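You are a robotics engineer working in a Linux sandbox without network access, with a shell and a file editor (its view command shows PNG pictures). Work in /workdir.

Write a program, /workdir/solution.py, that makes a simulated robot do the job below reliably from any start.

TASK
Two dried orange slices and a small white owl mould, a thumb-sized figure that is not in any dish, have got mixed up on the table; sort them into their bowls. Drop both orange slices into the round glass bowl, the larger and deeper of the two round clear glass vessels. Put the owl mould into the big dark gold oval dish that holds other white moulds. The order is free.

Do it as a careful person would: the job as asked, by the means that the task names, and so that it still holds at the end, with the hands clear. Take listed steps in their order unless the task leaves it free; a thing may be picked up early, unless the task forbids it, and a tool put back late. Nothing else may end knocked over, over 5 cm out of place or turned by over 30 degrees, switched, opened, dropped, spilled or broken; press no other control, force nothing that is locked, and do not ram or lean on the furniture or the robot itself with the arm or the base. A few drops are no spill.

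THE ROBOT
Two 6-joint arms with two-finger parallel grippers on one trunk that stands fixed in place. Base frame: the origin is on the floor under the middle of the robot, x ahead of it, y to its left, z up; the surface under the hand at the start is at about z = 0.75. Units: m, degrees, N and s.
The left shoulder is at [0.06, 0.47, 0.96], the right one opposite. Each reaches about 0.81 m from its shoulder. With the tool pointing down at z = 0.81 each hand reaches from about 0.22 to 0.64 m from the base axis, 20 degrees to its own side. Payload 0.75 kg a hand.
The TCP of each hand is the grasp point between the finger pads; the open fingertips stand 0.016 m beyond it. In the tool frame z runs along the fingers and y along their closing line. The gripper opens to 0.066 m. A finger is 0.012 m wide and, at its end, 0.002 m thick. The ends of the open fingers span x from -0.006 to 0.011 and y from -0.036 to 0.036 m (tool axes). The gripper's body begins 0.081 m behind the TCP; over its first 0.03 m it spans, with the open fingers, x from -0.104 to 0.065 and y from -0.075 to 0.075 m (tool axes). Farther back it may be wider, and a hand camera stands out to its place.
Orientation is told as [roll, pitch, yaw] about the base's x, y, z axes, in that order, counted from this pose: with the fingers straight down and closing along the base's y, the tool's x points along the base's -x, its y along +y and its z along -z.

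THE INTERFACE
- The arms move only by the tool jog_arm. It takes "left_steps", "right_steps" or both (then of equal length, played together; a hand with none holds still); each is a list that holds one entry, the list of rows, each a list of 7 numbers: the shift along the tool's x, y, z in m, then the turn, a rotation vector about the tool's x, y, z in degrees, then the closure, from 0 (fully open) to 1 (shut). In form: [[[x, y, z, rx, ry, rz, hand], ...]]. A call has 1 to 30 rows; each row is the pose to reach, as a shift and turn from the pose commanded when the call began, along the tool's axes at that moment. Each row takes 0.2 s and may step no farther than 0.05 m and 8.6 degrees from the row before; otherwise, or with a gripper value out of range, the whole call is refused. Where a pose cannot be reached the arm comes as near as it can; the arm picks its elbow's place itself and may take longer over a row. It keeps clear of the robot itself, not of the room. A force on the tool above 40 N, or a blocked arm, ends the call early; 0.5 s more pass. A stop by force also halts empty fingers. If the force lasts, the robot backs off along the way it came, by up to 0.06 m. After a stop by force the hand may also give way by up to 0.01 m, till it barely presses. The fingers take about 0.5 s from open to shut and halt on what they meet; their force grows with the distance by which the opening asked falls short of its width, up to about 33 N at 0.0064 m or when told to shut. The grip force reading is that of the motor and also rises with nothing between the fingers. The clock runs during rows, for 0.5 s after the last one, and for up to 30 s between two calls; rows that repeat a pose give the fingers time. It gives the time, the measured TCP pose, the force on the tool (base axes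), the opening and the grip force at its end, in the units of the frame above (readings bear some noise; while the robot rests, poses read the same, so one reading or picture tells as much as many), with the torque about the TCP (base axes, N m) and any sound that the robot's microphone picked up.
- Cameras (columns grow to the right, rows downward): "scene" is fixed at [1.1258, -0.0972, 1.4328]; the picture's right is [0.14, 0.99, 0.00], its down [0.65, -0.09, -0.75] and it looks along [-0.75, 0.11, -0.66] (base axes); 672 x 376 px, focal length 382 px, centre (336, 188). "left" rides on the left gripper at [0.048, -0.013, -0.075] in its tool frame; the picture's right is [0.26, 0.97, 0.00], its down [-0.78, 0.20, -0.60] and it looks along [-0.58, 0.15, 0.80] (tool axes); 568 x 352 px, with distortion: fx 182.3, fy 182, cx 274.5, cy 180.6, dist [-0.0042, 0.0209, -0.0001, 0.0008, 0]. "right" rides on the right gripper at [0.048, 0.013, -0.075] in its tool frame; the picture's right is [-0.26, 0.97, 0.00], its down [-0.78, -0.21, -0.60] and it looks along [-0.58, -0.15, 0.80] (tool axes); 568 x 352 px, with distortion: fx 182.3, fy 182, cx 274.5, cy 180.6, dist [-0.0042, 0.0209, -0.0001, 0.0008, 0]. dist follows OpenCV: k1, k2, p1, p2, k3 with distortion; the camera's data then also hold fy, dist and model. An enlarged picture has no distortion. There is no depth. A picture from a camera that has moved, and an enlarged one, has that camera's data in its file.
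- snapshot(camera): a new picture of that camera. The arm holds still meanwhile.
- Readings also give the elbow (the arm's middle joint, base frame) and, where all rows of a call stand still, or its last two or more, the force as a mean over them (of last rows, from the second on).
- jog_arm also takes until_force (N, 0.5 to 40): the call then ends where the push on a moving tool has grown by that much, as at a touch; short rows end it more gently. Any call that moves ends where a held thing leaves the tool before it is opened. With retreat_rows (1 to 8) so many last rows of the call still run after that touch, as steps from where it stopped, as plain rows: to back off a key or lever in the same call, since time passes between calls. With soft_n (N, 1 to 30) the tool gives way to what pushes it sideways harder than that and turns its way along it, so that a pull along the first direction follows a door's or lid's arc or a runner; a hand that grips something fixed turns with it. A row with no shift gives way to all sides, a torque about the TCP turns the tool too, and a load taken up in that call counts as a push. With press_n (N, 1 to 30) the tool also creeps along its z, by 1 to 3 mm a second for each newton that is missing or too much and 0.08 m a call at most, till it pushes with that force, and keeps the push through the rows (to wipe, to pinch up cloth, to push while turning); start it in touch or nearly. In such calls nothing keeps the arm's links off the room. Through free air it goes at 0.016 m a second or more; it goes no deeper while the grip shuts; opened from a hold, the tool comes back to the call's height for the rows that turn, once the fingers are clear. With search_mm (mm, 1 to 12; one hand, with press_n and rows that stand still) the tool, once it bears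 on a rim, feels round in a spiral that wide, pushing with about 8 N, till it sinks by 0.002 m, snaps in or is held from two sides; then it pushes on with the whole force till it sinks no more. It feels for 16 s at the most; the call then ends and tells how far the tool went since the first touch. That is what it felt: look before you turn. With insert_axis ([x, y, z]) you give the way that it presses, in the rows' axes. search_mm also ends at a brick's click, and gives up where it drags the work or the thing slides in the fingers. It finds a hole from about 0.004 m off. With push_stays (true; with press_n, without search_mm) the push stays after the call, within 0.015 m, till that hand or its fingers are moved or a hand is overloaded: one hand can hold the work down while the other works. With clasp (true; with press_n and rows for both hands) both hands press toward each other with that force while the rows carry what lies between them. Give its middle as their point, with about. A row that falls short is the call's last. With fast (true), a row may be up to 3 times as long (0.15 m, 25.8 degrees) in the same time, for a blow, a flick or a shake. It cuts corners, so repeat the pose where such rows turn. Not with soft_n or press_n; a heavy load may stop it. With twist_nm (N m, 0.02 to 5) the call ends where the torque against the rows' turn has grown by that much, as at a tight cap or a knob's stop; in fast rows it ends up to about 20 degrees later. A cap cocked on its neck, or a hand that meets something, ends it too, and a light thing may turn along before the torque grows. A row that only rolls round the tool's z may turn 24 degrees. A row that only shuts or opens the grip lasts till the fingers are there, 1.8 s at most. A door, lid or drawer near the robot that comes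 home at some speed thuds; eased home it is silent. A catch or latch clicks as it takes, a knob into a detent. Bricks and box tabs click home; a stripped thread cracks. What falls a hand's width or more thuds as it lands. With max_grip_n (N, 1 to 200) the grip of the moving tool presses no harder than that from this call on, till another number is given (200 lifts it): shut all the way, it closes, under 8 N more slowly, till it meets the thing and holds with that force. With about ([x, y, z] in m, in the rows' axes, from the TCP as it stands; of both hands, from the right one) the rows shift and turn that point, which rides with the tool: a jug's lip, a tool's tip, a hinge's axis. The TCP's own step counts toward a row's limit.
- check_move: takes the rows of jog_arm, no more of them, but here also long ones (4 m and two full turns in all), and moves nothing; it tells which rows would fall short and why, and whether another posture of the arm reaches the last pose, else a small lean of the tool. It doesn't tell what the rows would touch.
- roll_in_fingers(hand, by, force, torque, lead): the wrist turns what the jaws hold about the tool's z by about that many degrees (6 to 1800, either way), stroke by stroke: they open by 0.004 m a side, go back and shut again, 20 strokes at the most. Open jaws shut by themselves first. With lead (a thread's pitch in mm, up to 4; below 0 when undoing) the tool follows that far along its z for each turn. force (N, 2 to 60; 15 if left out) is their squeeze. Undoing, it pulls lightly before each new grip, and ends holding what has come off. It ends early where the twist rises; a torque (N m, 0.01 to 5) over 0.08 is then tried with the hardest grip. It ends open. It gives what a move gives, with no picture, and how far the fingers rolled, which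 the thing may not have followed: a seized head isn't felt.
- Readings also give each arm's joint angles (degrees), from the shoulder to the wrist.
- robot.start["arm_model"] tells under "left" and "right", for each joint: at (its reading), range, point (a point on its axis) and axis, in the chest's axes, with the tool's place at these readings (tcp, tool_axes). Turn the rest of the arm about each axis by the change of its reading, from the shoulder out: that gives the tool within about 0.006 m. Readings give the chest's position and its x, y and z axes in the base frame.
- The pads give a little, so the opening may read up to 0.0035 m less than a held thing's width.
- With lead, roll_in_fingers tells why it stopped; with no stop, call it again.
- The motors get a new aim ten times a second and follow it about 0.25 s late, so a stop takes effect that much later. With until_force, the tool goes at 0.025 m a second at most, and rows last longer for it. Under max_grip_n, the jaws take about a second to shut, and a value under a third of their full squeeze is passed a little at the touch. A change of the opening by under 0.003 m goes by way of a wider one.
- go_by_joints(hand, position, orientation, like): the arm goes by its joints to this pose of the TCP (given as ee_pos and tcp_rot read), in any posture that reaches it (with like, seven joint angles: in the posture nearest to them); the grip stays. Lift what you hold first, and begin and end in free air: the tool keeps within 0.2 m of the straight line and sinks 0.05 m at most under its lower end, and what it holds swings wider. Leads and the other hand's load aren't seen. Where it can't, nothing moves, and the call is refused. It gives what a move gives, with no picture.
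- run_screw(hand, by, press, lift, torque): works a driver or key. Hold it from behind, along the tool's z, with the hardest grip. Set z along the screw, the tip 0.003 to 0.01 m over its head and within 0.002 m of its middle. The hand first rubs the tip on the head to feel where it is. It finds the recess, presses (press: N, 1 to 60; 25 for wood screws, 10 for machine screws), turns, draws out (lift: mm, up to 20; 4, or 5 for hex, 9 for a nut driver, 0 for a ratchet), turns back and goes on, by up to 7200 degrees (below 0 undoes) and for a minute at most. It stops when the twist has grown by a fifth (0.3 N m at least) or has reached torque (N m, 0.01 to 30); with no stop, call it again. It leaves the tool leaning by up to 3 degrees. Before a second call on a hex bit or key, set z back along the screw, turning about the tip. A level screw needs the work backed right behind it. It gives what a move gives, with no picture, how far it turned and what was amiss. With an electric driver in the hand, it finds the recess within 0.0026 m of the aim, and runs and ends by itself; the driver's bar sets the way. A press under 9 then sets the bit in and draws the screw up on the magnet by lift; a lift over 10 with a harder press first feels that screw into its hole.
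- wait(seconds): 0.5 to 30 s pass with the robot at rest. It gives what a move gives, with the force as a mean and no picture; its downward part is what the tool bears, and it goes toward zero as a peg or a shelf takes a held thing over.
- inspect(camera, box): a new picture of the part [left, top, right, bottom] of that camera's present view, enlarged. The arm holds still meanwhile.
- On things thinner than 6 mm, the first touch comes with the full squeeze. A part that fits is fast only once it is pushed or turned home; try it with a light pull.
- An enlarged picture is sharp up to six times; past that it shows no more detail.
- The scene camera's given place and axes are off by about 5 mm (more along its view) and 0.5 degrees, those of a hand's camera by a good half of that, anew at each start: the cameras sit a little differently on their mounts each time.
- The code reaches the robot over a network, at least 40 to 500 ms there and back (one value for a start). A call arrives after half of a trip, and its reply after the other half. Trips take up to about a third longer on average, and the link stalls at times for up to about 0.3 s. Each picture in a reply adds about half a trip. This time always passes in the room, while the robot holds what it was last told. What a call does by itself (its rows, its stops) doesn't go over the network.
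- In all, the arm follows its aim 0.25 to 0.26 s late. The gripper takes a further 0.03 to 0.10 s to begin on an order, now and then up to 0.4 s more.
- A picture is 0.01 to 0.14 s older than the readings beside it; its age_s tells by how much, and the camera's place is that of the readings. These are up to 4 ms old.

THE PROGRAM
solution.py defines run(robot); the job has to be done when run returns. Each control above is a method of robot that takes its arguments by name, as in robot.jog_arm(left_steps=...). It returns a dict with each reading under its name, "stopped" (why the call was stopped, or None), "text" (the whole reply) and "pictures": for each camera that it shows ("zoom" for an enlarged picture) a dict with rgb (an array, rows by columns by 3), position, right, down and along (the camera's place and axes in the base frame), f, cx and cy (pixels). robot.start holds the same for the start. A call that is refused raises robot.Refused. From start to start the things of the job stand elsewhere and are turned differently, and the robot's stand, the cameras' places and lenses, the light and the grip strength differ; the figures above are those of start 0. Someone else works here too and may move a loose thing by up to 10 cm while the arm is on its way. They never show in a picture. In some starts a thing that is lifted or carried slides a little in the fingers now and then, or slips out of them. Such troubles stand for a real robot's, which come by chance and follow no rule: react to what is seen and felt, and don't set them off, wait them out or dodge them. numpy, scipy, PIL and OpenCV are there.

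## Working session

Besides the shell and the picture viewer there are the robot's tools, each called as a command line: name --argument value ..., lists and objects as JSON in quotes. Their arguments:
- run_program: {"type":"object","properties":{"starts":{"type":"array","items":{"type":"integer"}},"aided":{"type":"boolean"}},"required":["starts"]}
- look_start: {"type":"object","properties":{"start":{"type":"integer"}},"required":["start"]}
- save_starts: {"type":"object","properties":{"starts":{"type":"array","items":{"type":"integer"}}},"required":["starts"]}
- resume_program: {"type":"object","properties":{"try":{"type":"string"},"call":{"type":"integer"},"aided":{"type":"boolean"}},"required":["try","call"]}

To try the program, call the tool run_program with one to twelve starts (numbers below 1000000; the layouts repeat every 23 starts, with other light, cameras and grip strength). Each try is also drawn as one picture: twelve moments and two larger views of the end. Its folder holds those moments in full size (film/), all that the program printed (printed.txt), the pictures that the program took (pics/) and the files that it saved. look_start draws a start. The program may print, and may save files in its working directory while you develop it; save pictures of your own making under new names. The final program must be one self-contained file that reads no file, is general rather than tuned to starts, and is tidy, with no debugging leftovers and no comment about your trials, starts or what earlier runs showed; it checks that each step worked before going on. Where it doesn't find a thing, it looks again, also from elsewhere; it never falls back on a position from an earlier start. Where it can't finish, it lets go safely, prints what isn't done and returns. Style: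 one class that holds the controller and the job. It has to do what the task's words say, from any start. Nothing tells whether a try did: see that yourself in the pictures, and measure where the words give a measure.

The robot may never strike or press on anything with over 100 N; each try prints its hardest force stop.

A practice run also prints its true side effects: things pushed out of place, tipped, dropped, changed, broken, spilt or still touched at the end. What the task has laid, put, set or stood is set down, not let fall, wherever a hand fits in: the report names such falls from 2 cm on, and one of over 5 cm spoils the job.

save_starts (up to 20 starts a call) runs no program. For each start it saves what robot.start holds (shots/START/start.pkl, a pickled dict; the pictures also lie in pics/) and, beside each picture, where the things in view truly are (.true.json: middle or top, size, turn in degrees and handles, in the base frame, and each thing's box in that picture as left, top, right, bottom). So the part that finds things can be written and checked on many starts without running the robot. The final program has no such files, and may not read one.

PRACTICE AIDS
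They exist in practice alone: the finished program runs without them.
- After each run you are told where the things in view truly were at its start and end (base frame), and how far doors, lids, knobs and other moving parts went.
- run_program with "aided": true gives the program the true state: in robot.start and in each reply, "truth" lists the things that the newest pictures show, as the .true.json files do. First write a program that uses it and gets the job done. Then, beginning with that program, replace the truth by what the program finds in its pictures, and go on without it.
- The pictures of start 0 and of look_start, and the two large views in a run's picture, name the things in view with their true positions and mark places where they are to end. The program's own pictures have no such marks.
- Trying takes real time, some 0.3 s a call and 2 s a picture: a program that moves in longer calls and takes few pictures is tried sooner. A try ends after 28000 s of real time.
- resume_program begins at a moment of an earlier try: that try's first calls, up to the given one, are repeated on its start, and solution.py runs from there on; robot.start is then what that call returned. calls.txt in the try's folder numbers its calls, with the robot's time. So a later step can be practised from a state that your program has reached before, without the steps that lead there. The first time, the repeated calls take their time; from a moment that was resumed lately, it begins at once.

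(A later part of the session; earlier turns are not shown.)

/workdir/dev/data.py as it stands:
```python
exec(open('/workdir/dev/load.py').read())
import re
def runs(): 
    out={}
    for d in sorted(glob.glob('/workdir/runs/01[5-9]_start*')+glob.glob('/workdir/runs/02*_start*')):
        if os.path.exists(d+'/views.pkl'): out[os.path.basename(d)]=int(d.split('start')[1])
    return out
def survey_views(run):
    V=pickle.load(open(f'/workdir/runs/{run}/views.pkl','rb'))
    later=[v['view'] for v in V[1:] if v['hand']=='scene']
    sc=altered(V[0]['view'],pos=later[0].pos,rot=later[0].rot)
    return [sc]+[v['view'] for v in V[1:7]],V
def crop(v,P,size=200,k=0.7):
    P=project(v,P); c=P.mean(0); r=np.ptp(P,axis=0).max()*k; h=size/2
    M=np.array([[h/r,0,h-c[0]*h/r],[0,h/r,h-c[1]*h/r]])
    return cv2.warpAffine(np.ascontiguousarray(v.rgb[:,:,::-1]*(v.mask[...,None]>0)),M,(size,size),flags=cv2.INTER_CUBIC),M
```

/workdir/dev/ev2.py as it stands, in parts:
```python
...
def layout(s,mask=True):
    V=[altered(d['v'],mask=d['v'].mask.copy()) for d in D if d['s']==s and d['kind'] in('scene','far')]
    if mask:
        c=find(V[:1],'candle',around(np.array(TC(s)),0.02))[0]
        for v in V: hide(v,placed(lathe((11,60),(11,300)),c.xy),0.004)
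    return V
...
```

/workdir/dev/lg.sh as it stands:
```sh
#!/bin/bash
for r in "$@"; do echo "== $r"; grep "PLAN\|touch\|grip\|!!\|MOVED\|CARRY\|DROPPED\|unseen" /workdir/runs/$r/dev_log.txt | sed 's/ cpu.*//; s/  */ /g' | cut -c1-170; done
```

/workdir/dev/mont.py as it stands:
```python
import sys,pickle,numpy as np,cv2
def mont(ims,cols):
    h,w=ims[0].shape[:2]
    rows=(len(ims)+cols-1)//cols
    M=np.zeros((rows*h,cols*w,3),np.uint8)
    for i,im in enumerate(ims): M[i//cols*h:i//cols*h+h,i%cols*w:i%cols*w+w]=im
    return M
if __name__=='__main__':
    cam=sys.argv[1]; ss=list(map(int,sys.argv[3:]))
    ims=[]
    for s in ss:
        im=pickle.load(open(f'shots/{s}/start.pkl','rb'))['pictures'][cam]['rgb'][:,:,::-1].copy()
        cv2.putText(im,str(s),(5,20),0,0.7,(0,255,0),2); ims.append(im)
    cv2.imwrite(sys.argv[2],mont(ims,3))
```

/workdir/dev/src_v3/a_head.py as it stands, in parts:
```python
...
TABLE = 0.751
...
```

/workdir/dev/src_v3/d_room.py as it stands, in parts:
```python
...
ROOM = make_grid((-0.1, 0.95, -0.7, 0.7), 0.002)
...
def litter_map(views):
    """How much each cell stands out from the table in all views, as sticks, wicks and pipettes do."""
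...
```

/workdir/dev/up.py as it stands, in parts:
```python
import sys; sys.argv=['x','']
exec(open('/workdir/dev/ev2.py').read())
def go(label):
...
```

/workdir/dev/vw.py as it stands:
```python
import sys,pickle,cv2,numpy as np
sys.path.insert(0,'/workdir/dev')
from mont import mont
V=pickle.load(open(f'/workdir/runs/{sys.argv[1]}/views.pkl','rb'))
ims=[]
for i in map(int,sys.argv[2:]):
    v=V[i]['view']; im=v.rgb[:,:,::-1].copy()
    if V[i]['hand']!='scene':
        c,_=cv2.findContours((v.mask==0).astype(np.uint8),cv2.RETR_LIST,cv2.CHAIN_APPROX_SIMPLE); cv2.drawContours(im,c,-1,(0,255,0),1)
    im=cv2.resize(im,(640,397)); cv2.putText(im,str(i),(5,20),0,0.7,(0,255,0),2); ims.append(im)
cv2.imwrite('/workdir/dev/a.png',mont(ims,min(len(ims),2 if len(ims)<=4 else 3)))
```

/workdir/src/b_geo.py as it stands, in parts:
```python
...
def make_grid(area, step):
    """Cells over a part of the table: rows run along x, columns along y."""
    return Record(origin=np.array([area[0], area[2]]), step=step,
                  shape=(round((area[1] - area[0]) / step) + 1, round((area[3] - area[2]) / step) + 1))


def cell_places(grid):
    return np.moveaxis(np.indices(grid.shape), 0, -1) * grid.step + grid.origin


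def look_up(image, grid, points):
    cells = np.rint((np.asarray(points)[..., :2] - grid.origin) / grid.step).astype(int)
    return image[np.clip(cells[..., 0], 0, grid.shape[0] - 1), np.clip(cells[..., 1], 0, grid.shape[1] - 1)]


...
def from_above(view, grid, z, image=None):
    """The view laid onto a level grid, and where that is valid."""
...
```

run_program --starts '[10,15,16,18,12,7]'

```text
start 10: the program ran to its end; ended at 405 s after 206 calls; force stops 0; side effects: none; picture: runs/019_start10/film.png
truly, at the start (base frame, m): owl mould middle [0.337, 0.134, 0.779], turned -120.0 degrees; oval dish middle [0.667, 0.134, 0.77], turned -100.0 degrees; dried orange slice middle [0.332, 0.029, 0.753], turned 62.0 degrees; round glass bowl middle [0.388, -0.332, 0.786], turned -80.0 degrees; dried orange slice middle [0.337, -0.149, 0.753], turned 3.0 degrees; paper cup middle [0.492, 0.089, 0.796], turned 108.0 degrees; fragrance bottle cap middle [0.517, 0.154, 0.806], turned -98.0 degrees; square glass middle [0.46, 0.001, 0.78], turned -93.0 degrees; fragrance bottle middle [0.517, 0.154, 0.78], turned -98.0 degrees; pipette middle [0.444, -0.088, 0.758], turned 33.0 degrees; place mat middle [0.427, -0.051, 0.751], turned -90.0 degrees; taper candle middle [0.663, -0.103, 0.962], turned -90.0 degrees; wooden wick holder middle [0.448, -0.065, 0.752], turned 38.0 degrees; paper towel middle [0.371, 0.344, 0.751], its own corners [[0.262, 0.233, 0.754], [0.478, 0.231, 0.753], [0.48, 0.456, 0.757], [0.264, 0.458, 0.754]], 100% lying open; tealight glass middle [0.503, -0.34, 0.764], turned -90.0 degrees; long candle wick middle [0.532, -0.016, 0.757], turned -85.0 degrees
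truly, at the end (base frame, m): owl mould middle [0.656, 0.188, 0.779], turned -103.0 degrees; oval dish middle [0.667, 0.134, 0.77], turned -100.0 degrees; dried orange slice middle [0.384, -0.331, 0.756], turned 38.0 degrees; round glass bowl middle [0.388, -0.332, 0.786], turned -80.0 degrees; dried orange slice middle [0.392, -0.333, 0.76], turned -3.0 degrees; paper towel middle [0.371, 0.344, 0.751], its own corners [[0.262, 0.233, 0.754], [0.478, 0.231, 0.753], [0.48, 0.456, 0.757], [0.264, 0.458, 0.754]], 100% lying open; paper towel middle [0.381, 0.355, 0.75], its own corners [[0.321, 0.212, 0.75], [0.527, 0.302, 0.75], [0.441, 0.499, 0.752], [0.235, 0.409, 0.748]], 100% lying open; pipette middle [0.444, -0.084, 0.758], turned 33.0 degrees
Looking again: the right arm was stopped: stopped in row 4 (right hand): the held thing left the tool; the commanded pose is now the measured one

start 15: the program ran to its end; ended at 293 s after 197 calls; force stops 0; side effects: none; picture: runs/019_start15/film.png
truly, at the start (base frame, m): owl mould middle [0.296, 0.051, 0.779], turned 172.0 degrees; oval dish middle [0.667, 0.134, 0.77], turned -100.0 degrees; dried orange slice middle [0.313, -0.02, 0.753], turned 122.0 degrees; round glass bowl middle [0.51, -0.234, 0.787], turned -93.0 degrees; dried orange slice middle [0.344, -0.203, 0.753], turned -122.0 degrees; paper cup middle [0.492, 0.089, 0.796], turned 108.0 degrees; square glass middle [0.46, 0.0, 0.78], turned -93.0 degrees; fragrance bottle cap middle [0.517, 0.154, 0.806], turned -98.0 degrees; place mat middle [0.427, -0.051, 0.751], turned -90.0 degrees; fragrance bottle middle [0.517, 0.154, 0.78], turned -98.0 degrees; wooden wick holder middle [0.448, -0.065, 0.752],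 turned 38.0 degrees; pipette middle [0.444, -0.088, 0.758], turned 33.0 degrees; long candle wick middle [0.532, -0.016, 0.757], turned -85.0 degrees; taper candle middle [0.663, -0.103, 0.962], turned -90.0 degrees; tealight glass middle [0.503, -0.34, 0.764], turned -90.0 degrees; paper towel middle [0.371, 0.344, 0.751], its own corners [[0.262, 0.233, 0.754], [0.478, 0.231, 0.753], [0.48, 0.455, 0.757], [0.264, 0.458, 0.754]], 100% lying open
truly, at the end (base frame, m): owl mould middle [0.662, 0.182, 0.779], turned -139.0 degrees; oval dish middle [0.667, 0.134, 0.77], turned -100.0 degrees; dried orange slice middle [0.507, -0.237, 0.757], turned 91.0 degrees; round glass bowl middle [0.51, -0.237, 0.787], turned -93.0 degrees; dried orange slice middle [0.501, -0.242, 0.761], turned -87.0 degrees; paper towel middle [0.371, 0.344, 0.751], its own corners [[0.262, 0.233, 0.754], [0.478, 0.231, 0.753], [0.48, 0.455, 0.757], [0.264, 0.458, 0.754]], 100% lying open; paper towel middle [0.381, 0.355, 0.75], its own corners [[0.321, 0.212, 0.75], [0.527, 0.302, 0.75], [0.441, 0.499, 0.752], [0.235, 0.409, 0.748]], 100% lying open; pipette middle [0.444, -0.091, 0.758], turned 33.0 degrees
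Looking again: the slice is not seen where it was

start 16: the program ran to its end; ended at 297 s after 173 calls; force stops 0; side effects: none; picture: runs/019_start16/film.png
truly, at the start (base frame, m): owl mould middle [0.348, 0.136, 0.779], turned 100.0 degrees; oval dish middle [0.667, 0.134, 0.77], turned -100.0 degrees; dried orange slice middle [0.355, 0.068, 0.753], turned 8.0 degrees; round glass bowl middle [0.447, -0.228, 0.787], turned -9.0 degrees; dried orange slice middle [0.33, -0.034, 0.753], turned -16.0 degrees; pipette middle [0.444, -0.088, 0.758], turned 33.0 degrees; place mat middle [0.427, -0.051, 0.751], turned -90.0 degrees; wooden wick holder middle [0.448, -0.065, 0.752], turned 38.0 degrees; square glass middle [0.46, 0.0, 0.78], turned -93.0 degrees; fragrance bottle cap middle [0.517, 0.154, 0.806], turned -98.0 degrees; paper cup middle [0.492, 0.089, 0.796], turned 108.0 degrees; fragrance bottle middle [0.517, 0.154, 0.78], turned -98.0 degrees; paper towel middle [0.371, 0.344, 0.751], its own corners [[0.262, 0.233, 0.754], [0.478, 0.231, 0.753], [0.48, 0.456, 0.757], [0.264, 0.458, 0.754]], 100% lying open; paper towel middle [0.381, 0.355, 0.75], its own corners [[0.321, 0.212, 0.75], [0.527, 0.302, 0.75], [0.441, 0.499, 0.752], [0.235, 0.409, 0.748]], 100% lying open; taper candle middle [0.663, -0.103, 0.962], turned -90.0 degrees; long candle wick middle [0.532, -0.016, 0.757], turned -85.0 degrees
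truly, at the end (base frame, m): owl mould middle [0.644, 0.189, 0.779], turned 97.0 degrees; oval dish middle [0.667, 0.134, 0.77], turned -100.0 degrees; dried orange slice middle [0.452, -0.226, 0.757], turned -26.0 degrees; round glass bowl middle [0.448, -0.229, 0.787], turned -9.0 degrees; dried orange slice middle [0.445, -0.23, 0.761], turned -5.0 degrees; paper towel middle [0.371, 0.344, 0.751], its own corners [[0.262, 0.233, 0.754], [0.478, 0.231, 0.753], [0.48, 0.456, 0.757], [0.264, 0.458, 0.754]], 100% lying open; paper towel middle [0.381, 0.355, 0.75], its own corners [[0.321, 0.212, 0.75], [0.527, 0.302, 0.75], [0.441, 0.499, 0.752], [0.235, 0.409, 0.748]], 100% lying open; pipette middle [0.446, -0.089, 0.758], turned 33.0 degrees

start 18: the program ran to its end; ended at 342 s after 217 calls; force stops 0; side effects: none; picture: runs/019_start18/film.png
truly, at the start (base frame, m): owl mould middle [0.359, 0.151, 0.779], turned -101.0 degrees; oval dish middle [0.667, 0.134, 0.77], turned -100.0 degrees; dried orange slice middle [0.353, 0.098, 0.753], turned -177.0 degrees; round glass bowl middle [0.516, -0.22, 0.787], turned 80.0 degrees; dried orange slice middle [0.298, -0.002, 0.753], turned 133.0 degrees; pipette middle [0.444, -0.088, 0.758], turned 33.0 degrees; place mat middle [0.427, -0.051, 0.751], turned -90.0 degrees; square glass middle [0.46, 0.0, 0.78], turned -93.0 degrees; wooden wick holder middle [0.448, -0.065, 0.752], turned 38.0 degrees; fragrance bottle cap middle [0.517, 0.154, 0.806], turned -98.0 degrees; paper cup middle [0.492, 0.089, 0.796], turned 108.0 degrees; fragrance bottle middle [0.517, 0.154, 0.78], turned -98.0 degrees; taper candle middle [0.663, -0.103, 0.962], turned -90.0 degrees;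 long candle wick middle [0.532, -0.016, 0.757], turned -85.0 degrees; paper towel middle [0.371, 0.344, 0.751], its own corners [[0.262, 0.233, 0.754], [0.478, 0.231, 0.753], [0.48, 0.455, 0.757], [0.264, 0.458, 0.754]], 100% lying open; paper towel middle [0.381, 0.355, 0.75], its own corners [[0.321, 0.212, 0.75], [0.527, 0.302, 0.75], [0.441, 0.499, 0.752], [0.235, 0.409, 0.748]], 100% lying open
truly, at the end (base frame, m): owl mould middle [0.661, 0.187, 0.779], turned -48.0 degrees; oval dish middle [0.667, 0.134, 0.77], turned -100.0 degrees; dried orange slice middle [0.511, -0.211, 0.757], turned -143.0 degrees; round glass bowl middle [0.513, -0.214, 0.787], turned 80.0 degrees; dried orange slice middle [0.521, -0.218, 0.761], turned 94.0 degrees; paper towel middle [0.371, 0.344, 0.751], its own corners [[0.262, 0.233, 0.754], [0.478, 0.231, 0.753], [0.48, 0.455, 0.757], [0.264, 0.458, 0.754]], 100% lying open; paper towel middle [0.381, 0.355, 0.75], its own corners [[0.321, 0.212, 0.75], [0.527, 0.302, 0.75], [0.441, 0.499, 0.752], [0.235, 0.409, 0.748]], 100% lying open; pipette middle [0.442, -0.077, 0.758], turned 43.0 degrees
Looking again: the right arm was stopped: stopped in row 14 (right hand): the held thing left the tool; the commanded pose is now the measured one

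start 12: the program ran to its end; ended at 337 s after 206 calls; force stops 0; side effects: none; picture: runs/019_start12/film.png
truly, at the start (base frame, m): owl mould middle [0.372, 0.032, 0.779], turned 94.0 degrees; oval dish middle [0.667, 0.134, 0.77], turned -100.0 degrees; dried orange slice middle [0.31, -0.062, 0.753], turned -171.0 degrees; round glass bowl middle [0.406, -0.317, 0.786], turned -176.0 degrees; dried orange slice middle [0.308, 0.015, 0.753], turned -180.0 degrees; pipette middle [0.444, -0.088, 0.758], turned 33.0 degrees; place mat middle [0.427, -0.051, 0.751], turned -90.0 degrees; wooden wick holder middle [0.448, -0.065, 0.752], turned 38.0 degrees; square glass middle [0.46, 0.001, 0.78], turned -93.0 degrees; paper cup middle [0.492, 0.089, 0.796], turned 108.0 degrees; taper candle middle [0.663, -0.103, 0.962], turned -90.0 degrees; long candle wick middle [0.532, -0.016, 0.757], turned -85.0 degrees; tealight glass middle [0.503, -0.34, 0.764], turned -90.0 degrees; fragrance bottle cap middle [0.517, 0.154, 0.806], turned -98.0 degrees; fragrance bottle middle [0.517, 0.154, 0.78], turned -98.0 degrees; candlestick middle [0.663, -0.103, 0.818], turned -60.0 degrees
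truly, at the end (base frame, m): owl mould middle [0.655, 0.19, 0.779], turned 73.0 degrees; oval dish middle [0.667, 0.134, 0.77], turned -100.0 degrees; dried orange slice middle [0.407, -0.316, 0.756], turned 161.0 degrees; round glass bowl middle [0.406, -0.317, 0.786], turned -176.0 degrees; dried orange slice middle [0.403, -0.318, 0.76], turned 140.0 degrees; paper towel middle [0.371, 0.344, 0.751], its own corners [[0.262, 0.233, 0.754], [0.478, 0.231, 0.753], [0.48, 0.456, 0.757], [0.264, 0.458, 0.754]], 100% lying open; paper towel middle [0.381, 0.355, 0.75], its own corners [[0.321, 0.212, 0.75], [0.527, 0.302, 0.75], [0.441, 0.499, 0.752], [0.235, 0.409, 0.748]], 100% lying open; pipette middle [0.446, -0.088, 0.758], turned 33.0 degrees
Looking again: the right arm was stopped: stopped in row 12 (right hand): the held thing left the tool; the commanded pose is now the measured one

start 7: the program ran to its end; ended at 298 s after 194 calls; force stops 0; side effects: none; picture: runs/019_start7/film.png
truly, at the start (base frame, m): owl mould middle [0.397, 0.167, 0.779], turned 157.0 degrees; oval dish middle [0.667, 0.184, 0.77], turned -100.0 degrees; dried orange slice middle [0.303, 0.203, 0.753], turned 26.0 degrees; round glass bowl middle [0.342, -0.161, 0.787], turned 177.0 degrees; dried orange slice middle [0.299, -0.048, 0.753], turned -105.0 degrees; pipette middle [0.444, -0.038, 0.758], turned 33.0 degrees; place mat middle [0.427, -0.001, 0.751], turned -90.0 degrees; wooden wick holder middle [0.448, -0.015, 0.752], turned 38.0 degrees; square glass middle [0.46, 0.05, 0.78], turned -93.0 degrees; fragrance bottle cap middle [0.517, 0.204, 0.806], turned -98.0 degrees; paper cup middle [0.492, 0.139, 0.796], turned 108.0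 degrees; fragrance bottle middle [0.517, 0.204, 0.78], turned -98.0 degrees; taper candle middle [0.663, -0.053, 0.962], turned -90.0 degrees; paper towel middle [0.371, 0.394, 0.751], its own corners [[0.262, 0.283, 0.754], [0.478, 0.281, 0.753], [0.48, 0.505, 0.757], [0.264, 0.508, 0.754]], 100% lying open; paper towel middle [0.381, 0.405, 0.75], its own corners [[0.321, 0.262, 0.75], [0.527, 0.352, 0.75], [0.441, 0.549, 0.752], [0.235, 0.459, 0.748]], 100% lying open; long candle wick middle [0.532, 0.034, 0.757], turned -85.0 degrees
truly, at the end (base frame, m): owl mould middle [0.643, 0.213, 0.779], turned 178.0 degrees; oval dish middle [0.667, 0.184, 0.77], turned -100.0 degrees; dried orange slice middle [0.344, -0.157, 0.757], turned 0.0 degrees; round glass bowl middle [0.342, -0.16, 0.787], turned 176.0 degrees; dried orange slice middle [0.343, -0.159, 0.761], turned -133.0 degrees; paper towel middle [0.371, 0.394, 0.751], its own corners [[0.262, 0.283, 0.754], [0.478, 0.281, 0.753], [0.48, 0.505, 0.757], [0.264, 0.508, 0.754]], 100% lying open; paper towel middle [0.381, 0.405, 0.75], its own corners [[0.321, 0.262, 0.75], [0.527, 0.352, 0.75], [0.441, 0.549, 0.752], [0.235, 0.459, 0.748]], 100% lying open
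```

```bash
cd /workdir; dev/lg.sh 019_start10 019_start18 019_start15 019_start7 | grep -v "grip 0.04\|touch" | cut -c1-165; grep -B3 -A3 "!! glide" runs/019_start10/dev_log.txt | cut -c1-150
```

```text
== 019_start10
[ 32 46.4] PLAN standing_owl(336,132 y0 s1.60) left pos[336.7 130.6 778.8] lean24 gap22 cost0.9 head-51 -> pos[650.5 184. 778.8] lean24 gap12 cost2.6 head-34
[ 41 98.7] grip 0.015 w29.1 f13.4
[ 42 100.9] CARRY [339. 131. 816.] [481. 236. 816.] [512. 226. 816.] [512. 226. 840.] [651. 184. 840.] [651. 184. 834.]
[ 75 149.7] PLAN large_slice(331,29 y0 s1.64) right pos[331.9 31.3 767.8] lean6 gap22 cost0.4 head69 -> pos[ 391.1 -325.7 843. ] lean0 gap22 cost0.3 head23
[ 83 173.2] unseen large_slice(332,29 y0 s1.64) upturned_large_slice(338,28 y0 s0.35)
[ 83 173.2] unseen large_slice(332,29 y0 s1.64) upturned_large_slice(338,28 y0 s0.35)
[ 83 173.2] spot large_slice(374,106 y0 s1.64) MOVED large_slice(374,106 y0 s1.57) upturned_small_slice(423,90 y0 s0.49) large_slice(454,-8 y0 s0.48)
[ 84 176.9] PLAN large_slice(374,106 y0 s1.64) right pos[374. 106. 769.] lean24 gap22 cost2.4 head46 -> pos[ 391.1 -325.7 843. ] lean0 gap22 cost0.3 head23
[104 210.4] grip 0.028 w34.7 f4.0
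[105 212.5] CARRY [375. 106. 805.] [376. 86. 805.] [376. 86. 832.] [ 383. -110. 857.] [ 391. -326. 923.] [ 391. -326. 923.]
[108 221.1] spot bowl(381,-326 y0 s1.52) MOVED bowl(381,-326 y0 s1.81)
[108 221.1] CARRY [ 393. -327. 931.] [ 389. -326. 927.] [ 384. -325. 923.] [ 384. -325. 923.]
[118 237.8] DROPPED large_slice(376,-322 y0 s1.58)
[128 249.9] PLAN small_slice(336,-147 y0 s1.58) right pos[ 338.8 -145.1 767. ] lean0 gap22 cost0.3 head34 -> pos[ 391.1 -325.7 843. ] lean0 gap22 cost0.3 head23
[143 282.4] grip 0.028 w32.1 f3.4
[144 284.0] !! glide RuntimeError('the right arm was stopped: stopped in row 4 (right hand): the held thing left the tool; the commanded pose is now the measured one
[171 338.0] PLAN small_slice(334,-145 y0 s1.88) right pos[ 336.8 -143.1 767. ] lean0 gap22 cost0.3 head35 -> pos[ 388.6 -327.2 843. ] lean0 gap22 cost0.3 head23
[187 374.0] grip 0.028 w35.3 f3.4
[188 376.1] CARRY [ 337. -143. 891.] [ 409. -222. 891.] [ 389. -327. 923.] [ 389. -327. 923.]
[198 395.3] DROPPED small_slice(393,-328 y0 s1.45)
== 019_start18
[ 38 38.1] PLAN standing_owl(357,150 y0 s1.55) left pos[356.7 147.7 778.8] lean24 gap22 cost1.0 head-85 -> pos[655.2 190.2 778.8] lean24 gap12 cost2.6 head-25
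[ 48 86.5] grip 0.015 w28.9 f12.4
[ 49 88.4] CARRY [355. 148. 816.] [488. 289. 816.] [534. 262. 816.] [534. 262. 840.] [655. 190. 840.] [655. 190. 834.]
[ 87 131.7] PLAN large_slice(351,98 y0 s1.65) right pos[350.7 97.9 768.8] lean18 gap22 cost1.6 head63 -> pos[ 515.9 -216.9 843. ] lean0 gap22 cost0.3 head29
[106 165.8] grip 0.028 w35.4 f2.9
[107 167.7] CARRY [355. 97. 799.] [ 357. -101. 799.] [ 400. -132. 799.] [ 400. -132. 872.] [ 516. -217. 923.] [ 516. -217. 923.]
[108 171.1] !! glide RuntimeError('the right arm was stopped: stopped in row 14 (right hand): the held thing left the tool; the commanded pose is now the measured on
[108 171.1] !! travel RuntimeError('the right arm was stopped: stopped in row 14 (right hand): the held thing left the tool; the commanded pose is now the measured o
[108 171.1] !! drop_into_bowl RuntimeError('the right arm was stopped: stopped in row 14 (right hand): the held thing left the tool; the commanded pose is now the me
[140 222.9] PLAN large_slice(369,-108 y0 s1.97) right pos[ 372.3 -107.3 767. ] lean0 gap22 cost0.4 head4 -> pos[ 514.9 -214.9 843. ] lean0 gap22 cost0.3 head29
[155 253.6] grip 0.028 w37.6 f3.4
[156 255.9] CARRY [ 375. -110. 891.] [ 487. -107. 891.] [ 515. -215. 923.] [ 515. -215. 923.]
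[165 271.3] DROPPED upturned_large_slice(511,-205 y0 s1.24)
[176 277.2] PLAN upturned_small_slice(295,4 y0 s1.20) right pos[296.1 6.7 767. ] lean0 gap22 cost0.3 head71 -> pos[ 515.9 -211.9 843. ] lean0 gap22 cost0.3 head29
[193 309.2] grip 0.028 w32.5 f3.5
[194 311.1] CARRY [298. 5. 802.] [ 320. -191. 802.] [ 373. -197. 802.] [ 373. -197. 873.] [ 516. -212. 923.] [ 516. -212. 923.]
[204 328.9] DROPPED small_slice(520,-211 y0 s1.47)
== 019_start15
[ 38 38.7] PLAN standing_owl(298,52 y0 s1.58) left pos[297.7 49.8 779. ] lean30 gap22 cost1.3 head-83 -> pos[667. 179.6 779. ] lean30 gap12 cost2.9 head-33
[ 49 87.5] grip 0.015 w29.0 f12.3
[ 50 89.3] CARRY [297. 47. 819.] [429. 261. 819.] [515. 232. 819.] [515. 232. 846.] [667. 180. 846.] [667. 180. 834.]
[ 87 131.2] PLAN large_slice(315,-18 y0 s1.66) right pos[316.2 -15.1 767. ] lean0 gap22 cost0.3 head60 -> pos[ 513.5 -229.9 843. ] lean0 gap22 cost0.3 head28
[102 156.8] grip 0.028 w35.8 f3.2
[103 158.6] CARRY [314. -14. 804.] [ 388. -146. 804.] [ 399. -154. 804.] [ 399. -154. 862.] [ 513. -230. 923.] [ 513. -230. 923.]
[112 174.3] DROPPED large_slice(509,-234 y0 s1.48)
[123 180.1] PLAN small_slice(346,-202 y0 s1.53) right pos[ 348. -199.2 767. ] lean0 gap22 cost0.3 head43 -> pos[ 513.5 -229.4 843. ] lean0 gap22 cost0.3 head28
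[127 190.0] unseen small_slice(347,-201 y0 s1.53) upturned_large_slice(337,-196 y0 s0.30)
[127 190.0] unseen small_slice(347,-201 y0 s1.53) upturned_large_slice(337,-196 y0 s0.30)
[127 190.0] unseen small_slice(347,-201 y0 s1.53) small_slice(384,-115 y0 s0.52) small_slice(321,-151 y0 s0.44) large_slice(292,-172 y0 s0.43)
[127 190.0] !! has_moved RuntimeError('the slice is not seen where it was') [0.0428, 0.0495]
[156 232.6] PLAN small_slice(437,-214 y0 s1.72) right pos[ 437.4 -213.5 768.8] lean18 gap16 cost1.6 head-3 -> pos[ 514.5 -230.4 843. ] lean0 gap22 cost0.3 head28
[174 268.5] grip 0.028 w33.2 f4.0
[175 270.4] CARRY [ 438. -212. 866.] [ 474. -230. 866.] [ 514. -230. 923.] [ 514. -230. 923.]
[177 274.6] spot bowl(514,-242 y0 s2.01) MOVED bowl(514,-242 y0 s1.83)
[177 274.6] CARRY [ 515. -229. 919.] [ 516. -235. 921.] [ 517. -240. 923.] [ 517. -240. 923.]
[186 286.5] DROPPED small_slice(506,-246 y0 s1.34)
== 019_start7
[ 32 36.8] PLAN standing_owl(398,166 y0 s1.52) left pos[398.9 164.7 778.6] lean18 gap22 cost0.6 head-42 -> pos[641.8 209.8 778.6] lean18 gap16 cost1.6 head-21
[ 45 88.0] grip 0.015 w28.7 f12.5
[ 46 89.8] CARRY [398. 165. 818.] [502. 285. 818.] [515. 278. 818.] [515. 278. 846.] [642. 210. 846.] [642. 210. 834.]
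[ 76 126.2] PLAN large_slice(305,202 y0 s1.66) left relay pos[306.8 199.5 767. ] lean0 gap22 cost0.3 head-47 -> pos[320. 72.3 767. ] lean0 gap22 cost0.3 head-57
[ 91 151.0] grip 0.028 w36.5 f3.6
[ 92 152.9] CARRY [307. 199. 817.] [314. 136. 817.] [320. 72. 817.] [320. 72. 816.]
[120 186.3] PLAN large_slice(320,77 y0 s1.66) right pos[320.6 78.3 768.4] lean12 gap22 cost1.0 head64 -> pos[ 346.8 -158. 843. ] lean0 gap22 cost0.3 head47
[141 221.8] grip 0.028 w35.6 f4.9
[142 223.9] CARRY [324. 81. 811.] [364. -36. 811.] [362. -47. 811.] [362. -47. 865.] [ 347. -158. 923.] [ 347. -158. 923.]
[151 239.9] DROPPED large_slice(347,-158 y0 s1.59)
[161 250.6] PLAN small_slice(302,-48 y0 s1.52) right pos[302.8 -43.4 767. ] lean-10 gap22 cost0.5 head75 -> pos[ 346.3 -157.5 843. ] lean0 gap22 cost0.3 head47
[176 275.4] grip 0.028 w32.2 f3.3
[177 277.3] CARRY [301. -45. 801.] [319. -56. 801.] [319. -56. 863.] [369. -83. 863.] [ 346. -158. 923.] [ 346. -158. 923.]
[186 292.3] DROPPED small_slice(347,-158 y0 s1.33)
[142  279.5]   touch [ 338.8 -144.6  767. ] miss[4.8 1.7 1. ] rot[ 0.4 -0.7  0.1] F[-7.  -8.7  4. ] w49.8
[143  282.4]   grip 0.028 w32.1 f3.4
[143  282.4]   hold w32.1 f3.4
[144  284.0]   !! glide RuntimeError('the right arm was stopped: stopped in row 4 (right hand): the held thing left the tool; the commanded pose is no
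[146  287.8]   grip 0.0426 w42.3 f0.1
[148  294.6]  travel right [ 140. -250. 1060.] miss[-2.3 -2.3  4.3] rot[ 1.  -0.5 -0.2] F[ 0.7  2.2 -6.6] w42.3 cpu0.0
[155  295.8] SURVEY
```

```bash
cd /workdir && sed -n '/^\[13[5-9]\|^\[14[0-3]/p' runs/019_start10/dev_log.txt | cut -c1-150; sed -n '/^\[14[0-9]\|^\[15[0-7]/p' runs/019_start18/dev_log.txt | cut -c1-150 | tail -32; grep -n "view" runs/019_start18/dev_log.txt | awk '{print $1,$2,$3,$4,$5,$6}' | tr '\n' ';' | cut -c1-1500
```

```text
[135  268.9]   settle [ 338.8 -144.6  773. ] miss[-0.7  0.8 -0.1] rot[ 0.2 -0.1 -0.1] F[2.6 1.9 5.2] w49.8
[136  270.4]     sink miss[3.9 5.1 3. ] rot[ 0.4 -0.7  0.3] F[-9.4 -9.3  3.1] w49.8
[137  271.9]     sink miss[-1.  -0.7 -0.5] rot[-0.2 -0.   0.3] F[1.6 2.9 4.9] w49.8
[138  273.4]     sink miss[2.3 3.3 2.7] rot[ 0.5 -0.6  0.1] F[-7.9 -8.8  4.6] w49.8
[139  274.9]     sink miss[-1.8 -1.2 -0.8] rot[-0.3  0.3 -0.1] F[0.2 0.9 3.8] w49.8
[140  276.4]     sink miss[4.  3.6 1.6] rot[ 0.6 -0.5  0.6] F[-8.3 -8.2  4.3] w49.8
[141  278.0]     sink miss[ 0.3 -2.1 -0.8] rot[-0.   0.2  0.1] F[1.  2.1 3.5] w49.8
[142  279.5]     sink miss[4.8 1.7 2.7] rot[ 0.4 -0.7  0.1] F[-7.  -8.7  4. ] w49.8
[142  279.5]   touch [ 338.8 -144.6  767. ] miss[4.8 1.7 1. ] rot[ 0.4 -0.7  0.1] F[-7.  -8.7  4. ] w49.8
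[143  282.4]   grip 0.028 w32.1 f3.4
[143  282.4]   hold w32.1 f3.4
[140  222.9]   view 17 left n 72 err [-1.6 -0.9 -2.7] [ 2.1 -2.5  1.4] cpu0.3
[140  222.9]   view 18 left n 81 err [-1.5 -4.2 -3.2] [ 1.3 -3.4  1.4] cpu0.3
[140  222.9]   view 19 left n 160 err [ 2.2 -1.6 -4.2] [ 1.9 -3.1  0.8] cpu0.3
[140  222.9]   view 20 right n 123 err [-6.9  2.  -2.6] [-2.1 -3.5  1.7] cpu0.3
[140  222.9]   view 21 right n 96 err [-5.1  5.9 -2.9] [-0.7 -4.   1.5] cpu0.3
[140  222.9]   view 22 right n 172 err [-2.4  5.5 -2.4] [-1.6 -3.9  2.4] cpu0.3
[140  222.9] STOCK {'owl': 0, 'slice': 2} large_slice(369,-108 y0 s1.97) small_slice(294,-0 y0 s1.63) | candle(658,-104 y0 s1.44) dish(664,135 y80 s1.
[140  222.9] PLAN large_slice(369,-108 y0 s1.97) right  pos[ 372.3 -107.3  767. ] lean0 gap22 cost0.4 head4 -> pos[ 514.9 -214.9  843. ] lean0 gap22 c
[141  236.4]  travel right [ 372.3 -107.3  907. ] miss[0.9 0.4 0.4] rot[ 0.1 -0.1  0. ] F[-13.9 -14.7  -2.8] w50.2 cpu0.0
[142  236.4]   view 23 right n 129 err [-4.9  6.2 -3.2] [-1.6 -3.8  3.2] cpu0.3
[142  236.4]   spot large_slice(369,-108 y0 s1.97)  large_slice(369,-108 y0 s1.60)
[143  239.1]  travel right [ 371.8 -107.3  812. ] miss[-0.5  0.7 -1. ] rot[0.2 0.3 0.2] F[2.9 4.3 5.5] w50.2 cpu0.0
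[144  239.1]   view 24 right n 191 err [-4.7  6.5 -2.9] [-1.4 -3.2  3.9] cpu0.2
[144  239.1]   spot large_slice(369,-108 y0 s1.97)  large_slice(369,-108 y0 s1.63)
[145  241.1]   settle [ 371.8 -107.3  783. ] miss[0.1 1.3 0.7] rot[ 0.1 -0.2  0. ] F[4.1 3.1 5.6] w50.2
[146  241.1]   view 25 right n 108 err [-5.1  7.1 -2.9] [-1.3 -3.2  4.2] cpu0.2
[146  241.1]   spot large_slice(369,-108 y0 s1.97)  large_slice(369,-108 y0 s1.63)
[147  242.7]   settle [ 371.8 -107.3  773. ] miss[ 0.5 -0.9 -0.7] rot[-0.2  0.  -0.1] F[0.7 0.9 5. ] w50.2
[148  243.9]     sink miss[ 0.1 -1.4 -0.4] rot[-0.3  0.1 -0.1] F[-0.4  0.5  5.6] w50.2
[149  245.1]     sink miss[-0.5 -1.  -0.9] rot[-0.3  0.1 -0.1] F[-0.2 -1.1  5.1] w50.2
[150  246.3]     sink miss[ 0.  -0.8 -1.4] rot[-0.  -0.2 -0.1] F[5.7 4.9 3.8] w50.2
[151  247.5]     sink miss[0.5 0.3 1.2] rot[-0.1 -0.1 -0.1] F[-12.3 -14.    2.9] w50.2
[152  248.7]     sink miss[0.8 0.5 0.6] rot[ 0.2 -0.4 -0.1] F[3.5 2.9 5.3] w50.2
[153  249.9]     sink miss[0.7 0.7 1.3] rot[-0.1 -0.1 -0.1] F[-12.7 -13.9   3.5] w50.2
[154  251.2]     sink miss[1.5 1.  1.3] rot[ 0.2 -0.5 -0.1] F[ 8.4  9.9 10. ] w50.2
[154  251.2]   touch [ 371.8 -107.3  767. ] miss[ 1.5  1.  -0.7] rot[ 0.2 -0.5 -0.1] F[ 8.4  9.9 10. ] w50.2
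[155  253.6]   grip 0.028 w37.6 f3.4
[155  253.6]   hold w37.6 f3.4
[156  255.9]   hold w34.9 f3.0
[156  255.9]   CARRY [ 375. -110.  891.] [ 487. -107.  891.] [ 515. -215.  923.] [ 515. -215.  923.]
[157  261.3]   hold w34.8 f3.1
[157  261.3]  travel right [ 514.9 -214.9  923. ] miss[-1.3  1.2 -2.9] rot[-0.1  0.1 -0.5] F[26.4 14.1  2. ] w34.8 cpu0.1
12:[ 38 38.1] view 2 left;13:[ 38 38.1] view 3 left;14:[ 38 38.1] view 4 left;15:[ 38 38.1] view 5 right;16:[ 38 38.1] view 6 right;17:[ 38 38.1] view 7 right;21:[ 40 74.5] view 8 left;24:[ 42 77.2] view 9 left;27:[ 45 80.1] view 10 left;66:[ 91 146.1] view 13 right;69:[ 93 149.0] view 14 right;72:[ 96 152.2] view 15 right;103:[140 222.9] view 17 left n;104:[140 222.9] view 18 left n;105:[140 222.9] view 19 left n;106:[140 222.9] view 20 right n;107:[140 222.9] view 21 right n;108:[140 222.9] view 22 right n;112:[142 236.4] view 23 right n;115:[144 239.1] view 24 right n;118:[146 241.1] view 25 right n;135:[158 261.3] view 26 right n;138:[160 263.8] view 27 right n;144:[165 271.3] view 28 right n;151:[180 291.3] view 30 right n;154:[182 294.1] view 31 right n;157:[184 296.1] view 32 right n;174:[197 319.2] view 33 right n;177:[199 321.6] view 34 right n;183:[204 328.9] view 35 right n;
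```

```bash
cd /workdir && python3 dev/vw.py 019_start18 13 22 23 25 30 28
```

```text
(no output)
```

View /workdir/dev/a.png

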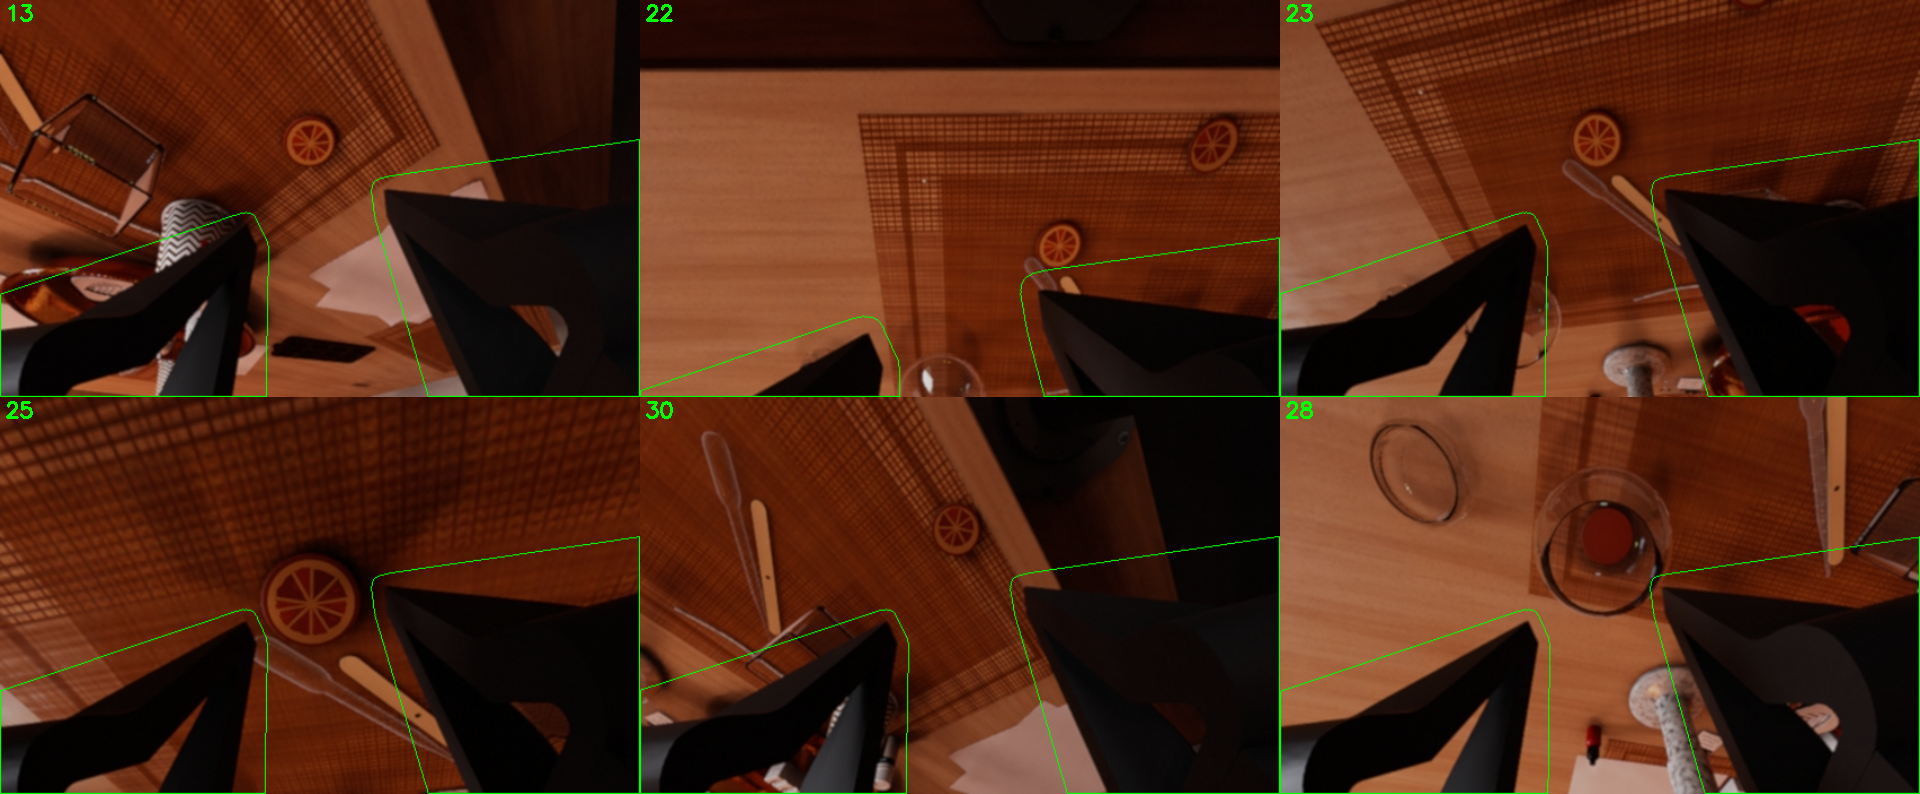

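```bash
cd /workdir && cat > dev/lit.py <<'E'
import sys; sys.argv=['x','']
exec(open('/workdir/dev/ev2.py').read())
ims=[]
for s in (18,10,16,4,2,8):
    V=layout(s); L=litter_map(V); g=make_grid((0.22,0.6,-0.3,0.2),0.001)
    im,_=from_above(V[0],g,TABLE+0.004); im=im[:,:,::-1].copy()
    l=look_up(L,ROOM,cell_places(g))
    im[...,1]=np.clip(im[...,1]+120*l,0,255); cv2.putText(im,str(s),(3,16),0,0.55,(0,255,0),2); ims.append(im)
cv2.imwrite('/workdir/dev/a.png',mont(ims,3))
E
python3 dev/lit.py
```

```text
(no output)
```

View /workdir/dev/a.png

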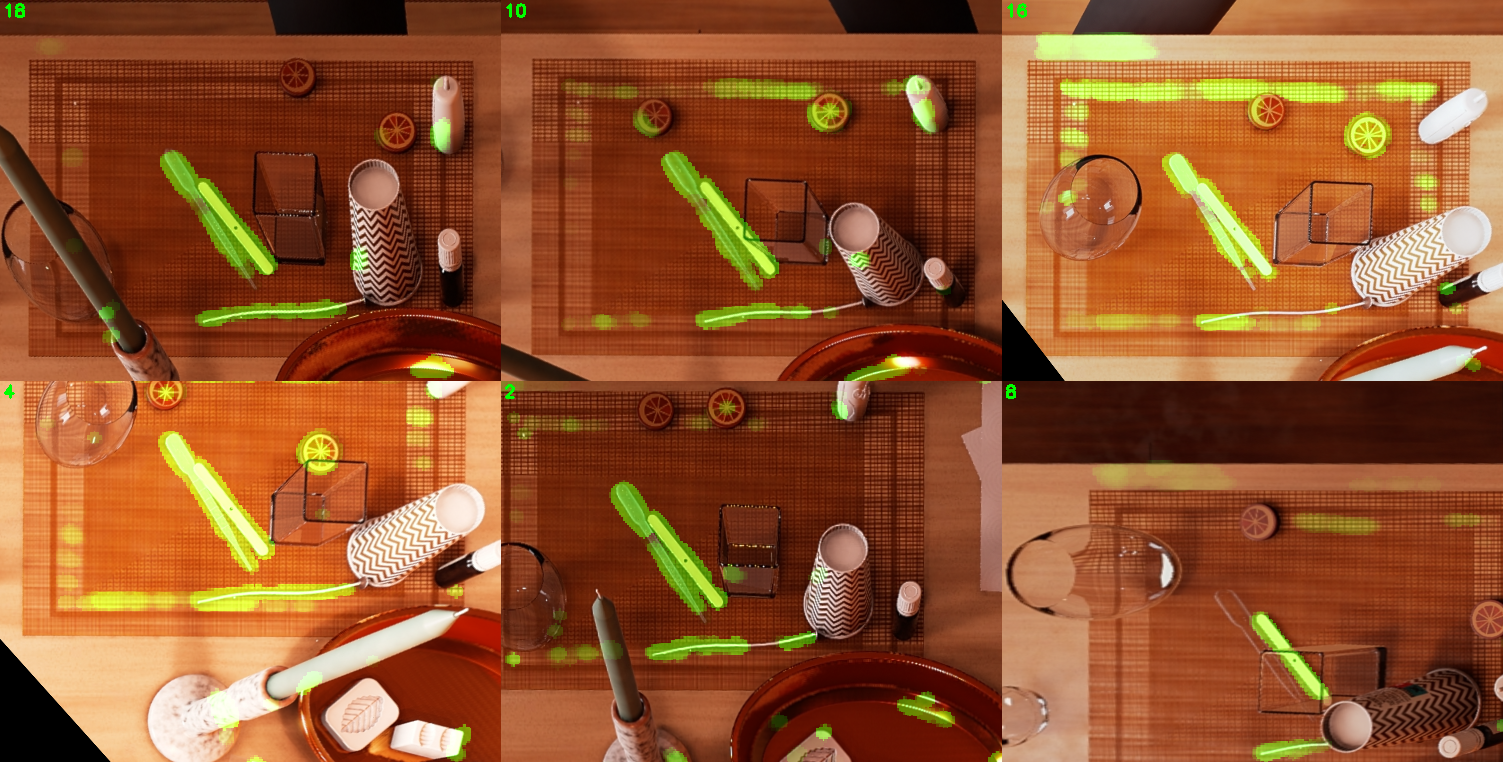

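```bash
cd /workdir && python3 - <<'E'
import glob,re,numpy as np
for f in sorted(glob.glob('runs/01[789]_start*/dev_log.txt')):
    seq=[]
    for l in open(f):
        m=re.search(r'sink miss\[([^\]]*)\]',l)
        if m: seq.append(np.array(m.group(1).split(),float))
        elif seq:
            lat=np.hypot(*np.array(seq)[:,:2].T); w=re.search(r' w([\d.]+)',l)
            if lat.max()>2.8: print(f.split('/')[1],'w',w and w.group(1),' '.join(f'{x:.1f}' for x in lat))
            seq=[]
E
grep -c "touch" runs/01[789]_start*/dev_log.txt | awk -F: '{s+=$2} END{print s}'
```

```text
017_start10 w 29.1 3.6 2.5 4.2 4.7 4.4 1.8 1.8 3.8 4.4 3.6 3.7 3.7 3.7 3.8
017_start10 w 49.6 3.3 0.9 2.7 1.4 1.6 4.2 3.5 3.3
017_start10 w 34.3 1.8 2.2 1.0 0.5 4.1 1.0 1.0 1.2 1.4 1.6 1.3 1.9 1.8
017_start12 w 28.6 0.8 0.9 1.0 3.6 1.6 1.9 1.4 0.8 2.5 0.6 0.5 2.3 2.5 1.5 1.5
017_start5 w 50.0 0.4 0.6 5.6 5.4 1.3 1.5 4.6 0.4 0.6
017_start9 w 49.9 2.5 0.8 0.8 3.1 0.6 0.3 3.4 1.1 1.2 1.3
018_start13 w 50.1 1.0 3.3 1.0 2.4 1.2 2.6 1.7
018_start13 w 50.3 1.5 1.0 1.4 0.3 2.9 0.4 0.4 0.4
018_start15 w 29.2 0.7 0.2 0.3 1.3 1.0 1.0 0.3 0.9 2.9 1.2 0.5 1.2 2.6 0.8 0.4 0.8 1.6
018_start15 w 33.8 1.1 1.0 0.9 0.7 0.7 0.5 2.8 1.5 1.8 2.3 4.9 0.7 2.3 1.4
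018_start15 w 34.8 0.9 0.5 1.5 1.0 3.8 1.0 0.1 3.8 1.8 0.3 1.9 0.6 0.5
018_start16 w 50.2 1.1 2.9 0.6 2.5 0.6 2.2 0.1 3.2 2.0
018_start17 w 50.0 0.4 1.1 7.1 1.7 4.9 1.2 6.2 1.6
018_start18 w 29.1 0.7 3.6 1.9 0.7 3.6 0.7 1.2 1.3 1.6 0.8 1.6 0.5 2.3 2.3
018_start18 w 50.0 1.5 0.6 0.7 0.8 0.1 0.2 2.8 2.4 2.3 2.3
018_start19 w 28.4 2.3 3.0 1.8 1.8 2.3 2.4 2.1 1.8 2.1 1.7 1.6 1.3 1.2 1.3
018_start20 w 49.6 1.1 4.1 0.9 5.5 1.5 6.8 1.9 0.5
018_start21 w 28.7 1.4 1.3 1.2 2.4 3.7 0.6 2.0 2.2 1.8 2.2 2.2 2.8 2.8 3.2
018_start22 w 50.1 0.4 3.3 1.2 2.8 1.1 1.1
019_start10 w 28.7 1.9 1.1 3.1 3.4 2.8 2.4 2.7 2.2 2.1 2.2 2.9 2.7 2.9 2.9 2.6
019_start10 w 49.8 6.4 1.2 4.0 2.2 5.4 2.1 5.1
019_start12 w 28.2 1.6 1.8 1.1 1.5 1.1 1.3 3.2 2.4 2.0 2.4 1.0 2.6 2.8 2.1 2.1
019_start12 w 49.9 3.2 3.1 2.5 2.4 2.6 2.1 2.2 2.3
019_start12 w 49.3 3.7 1.5 3.3 0.9 0.6 3.2 0.6 5.7 0.9 0.8 5.7
019_start15 w 28.7 2.2 3.1 0.7 1.8 1.7 1.8 1.1 2.4 2.8 4.4 1.0 2.4 1.4 0.2 2.2 1.1 2.1
019_start15 w 49.9 0.8 1.1 0.3 1.4 3.2
019_start18 w 28.2 4.0 3.9 3.2 4.0 3.6 1.3 1.2 1.4 2.0 2.4 2.9 0.8 0.5 1.7 1.3 1.4 2.2 3.1 2.1
019_start7 w 28.7 3.0 3.3 3.0 2.1 3.0 2.6 2.2 2.6 2.6 2.6 3.0 1.7 1.9 2.7
87
```

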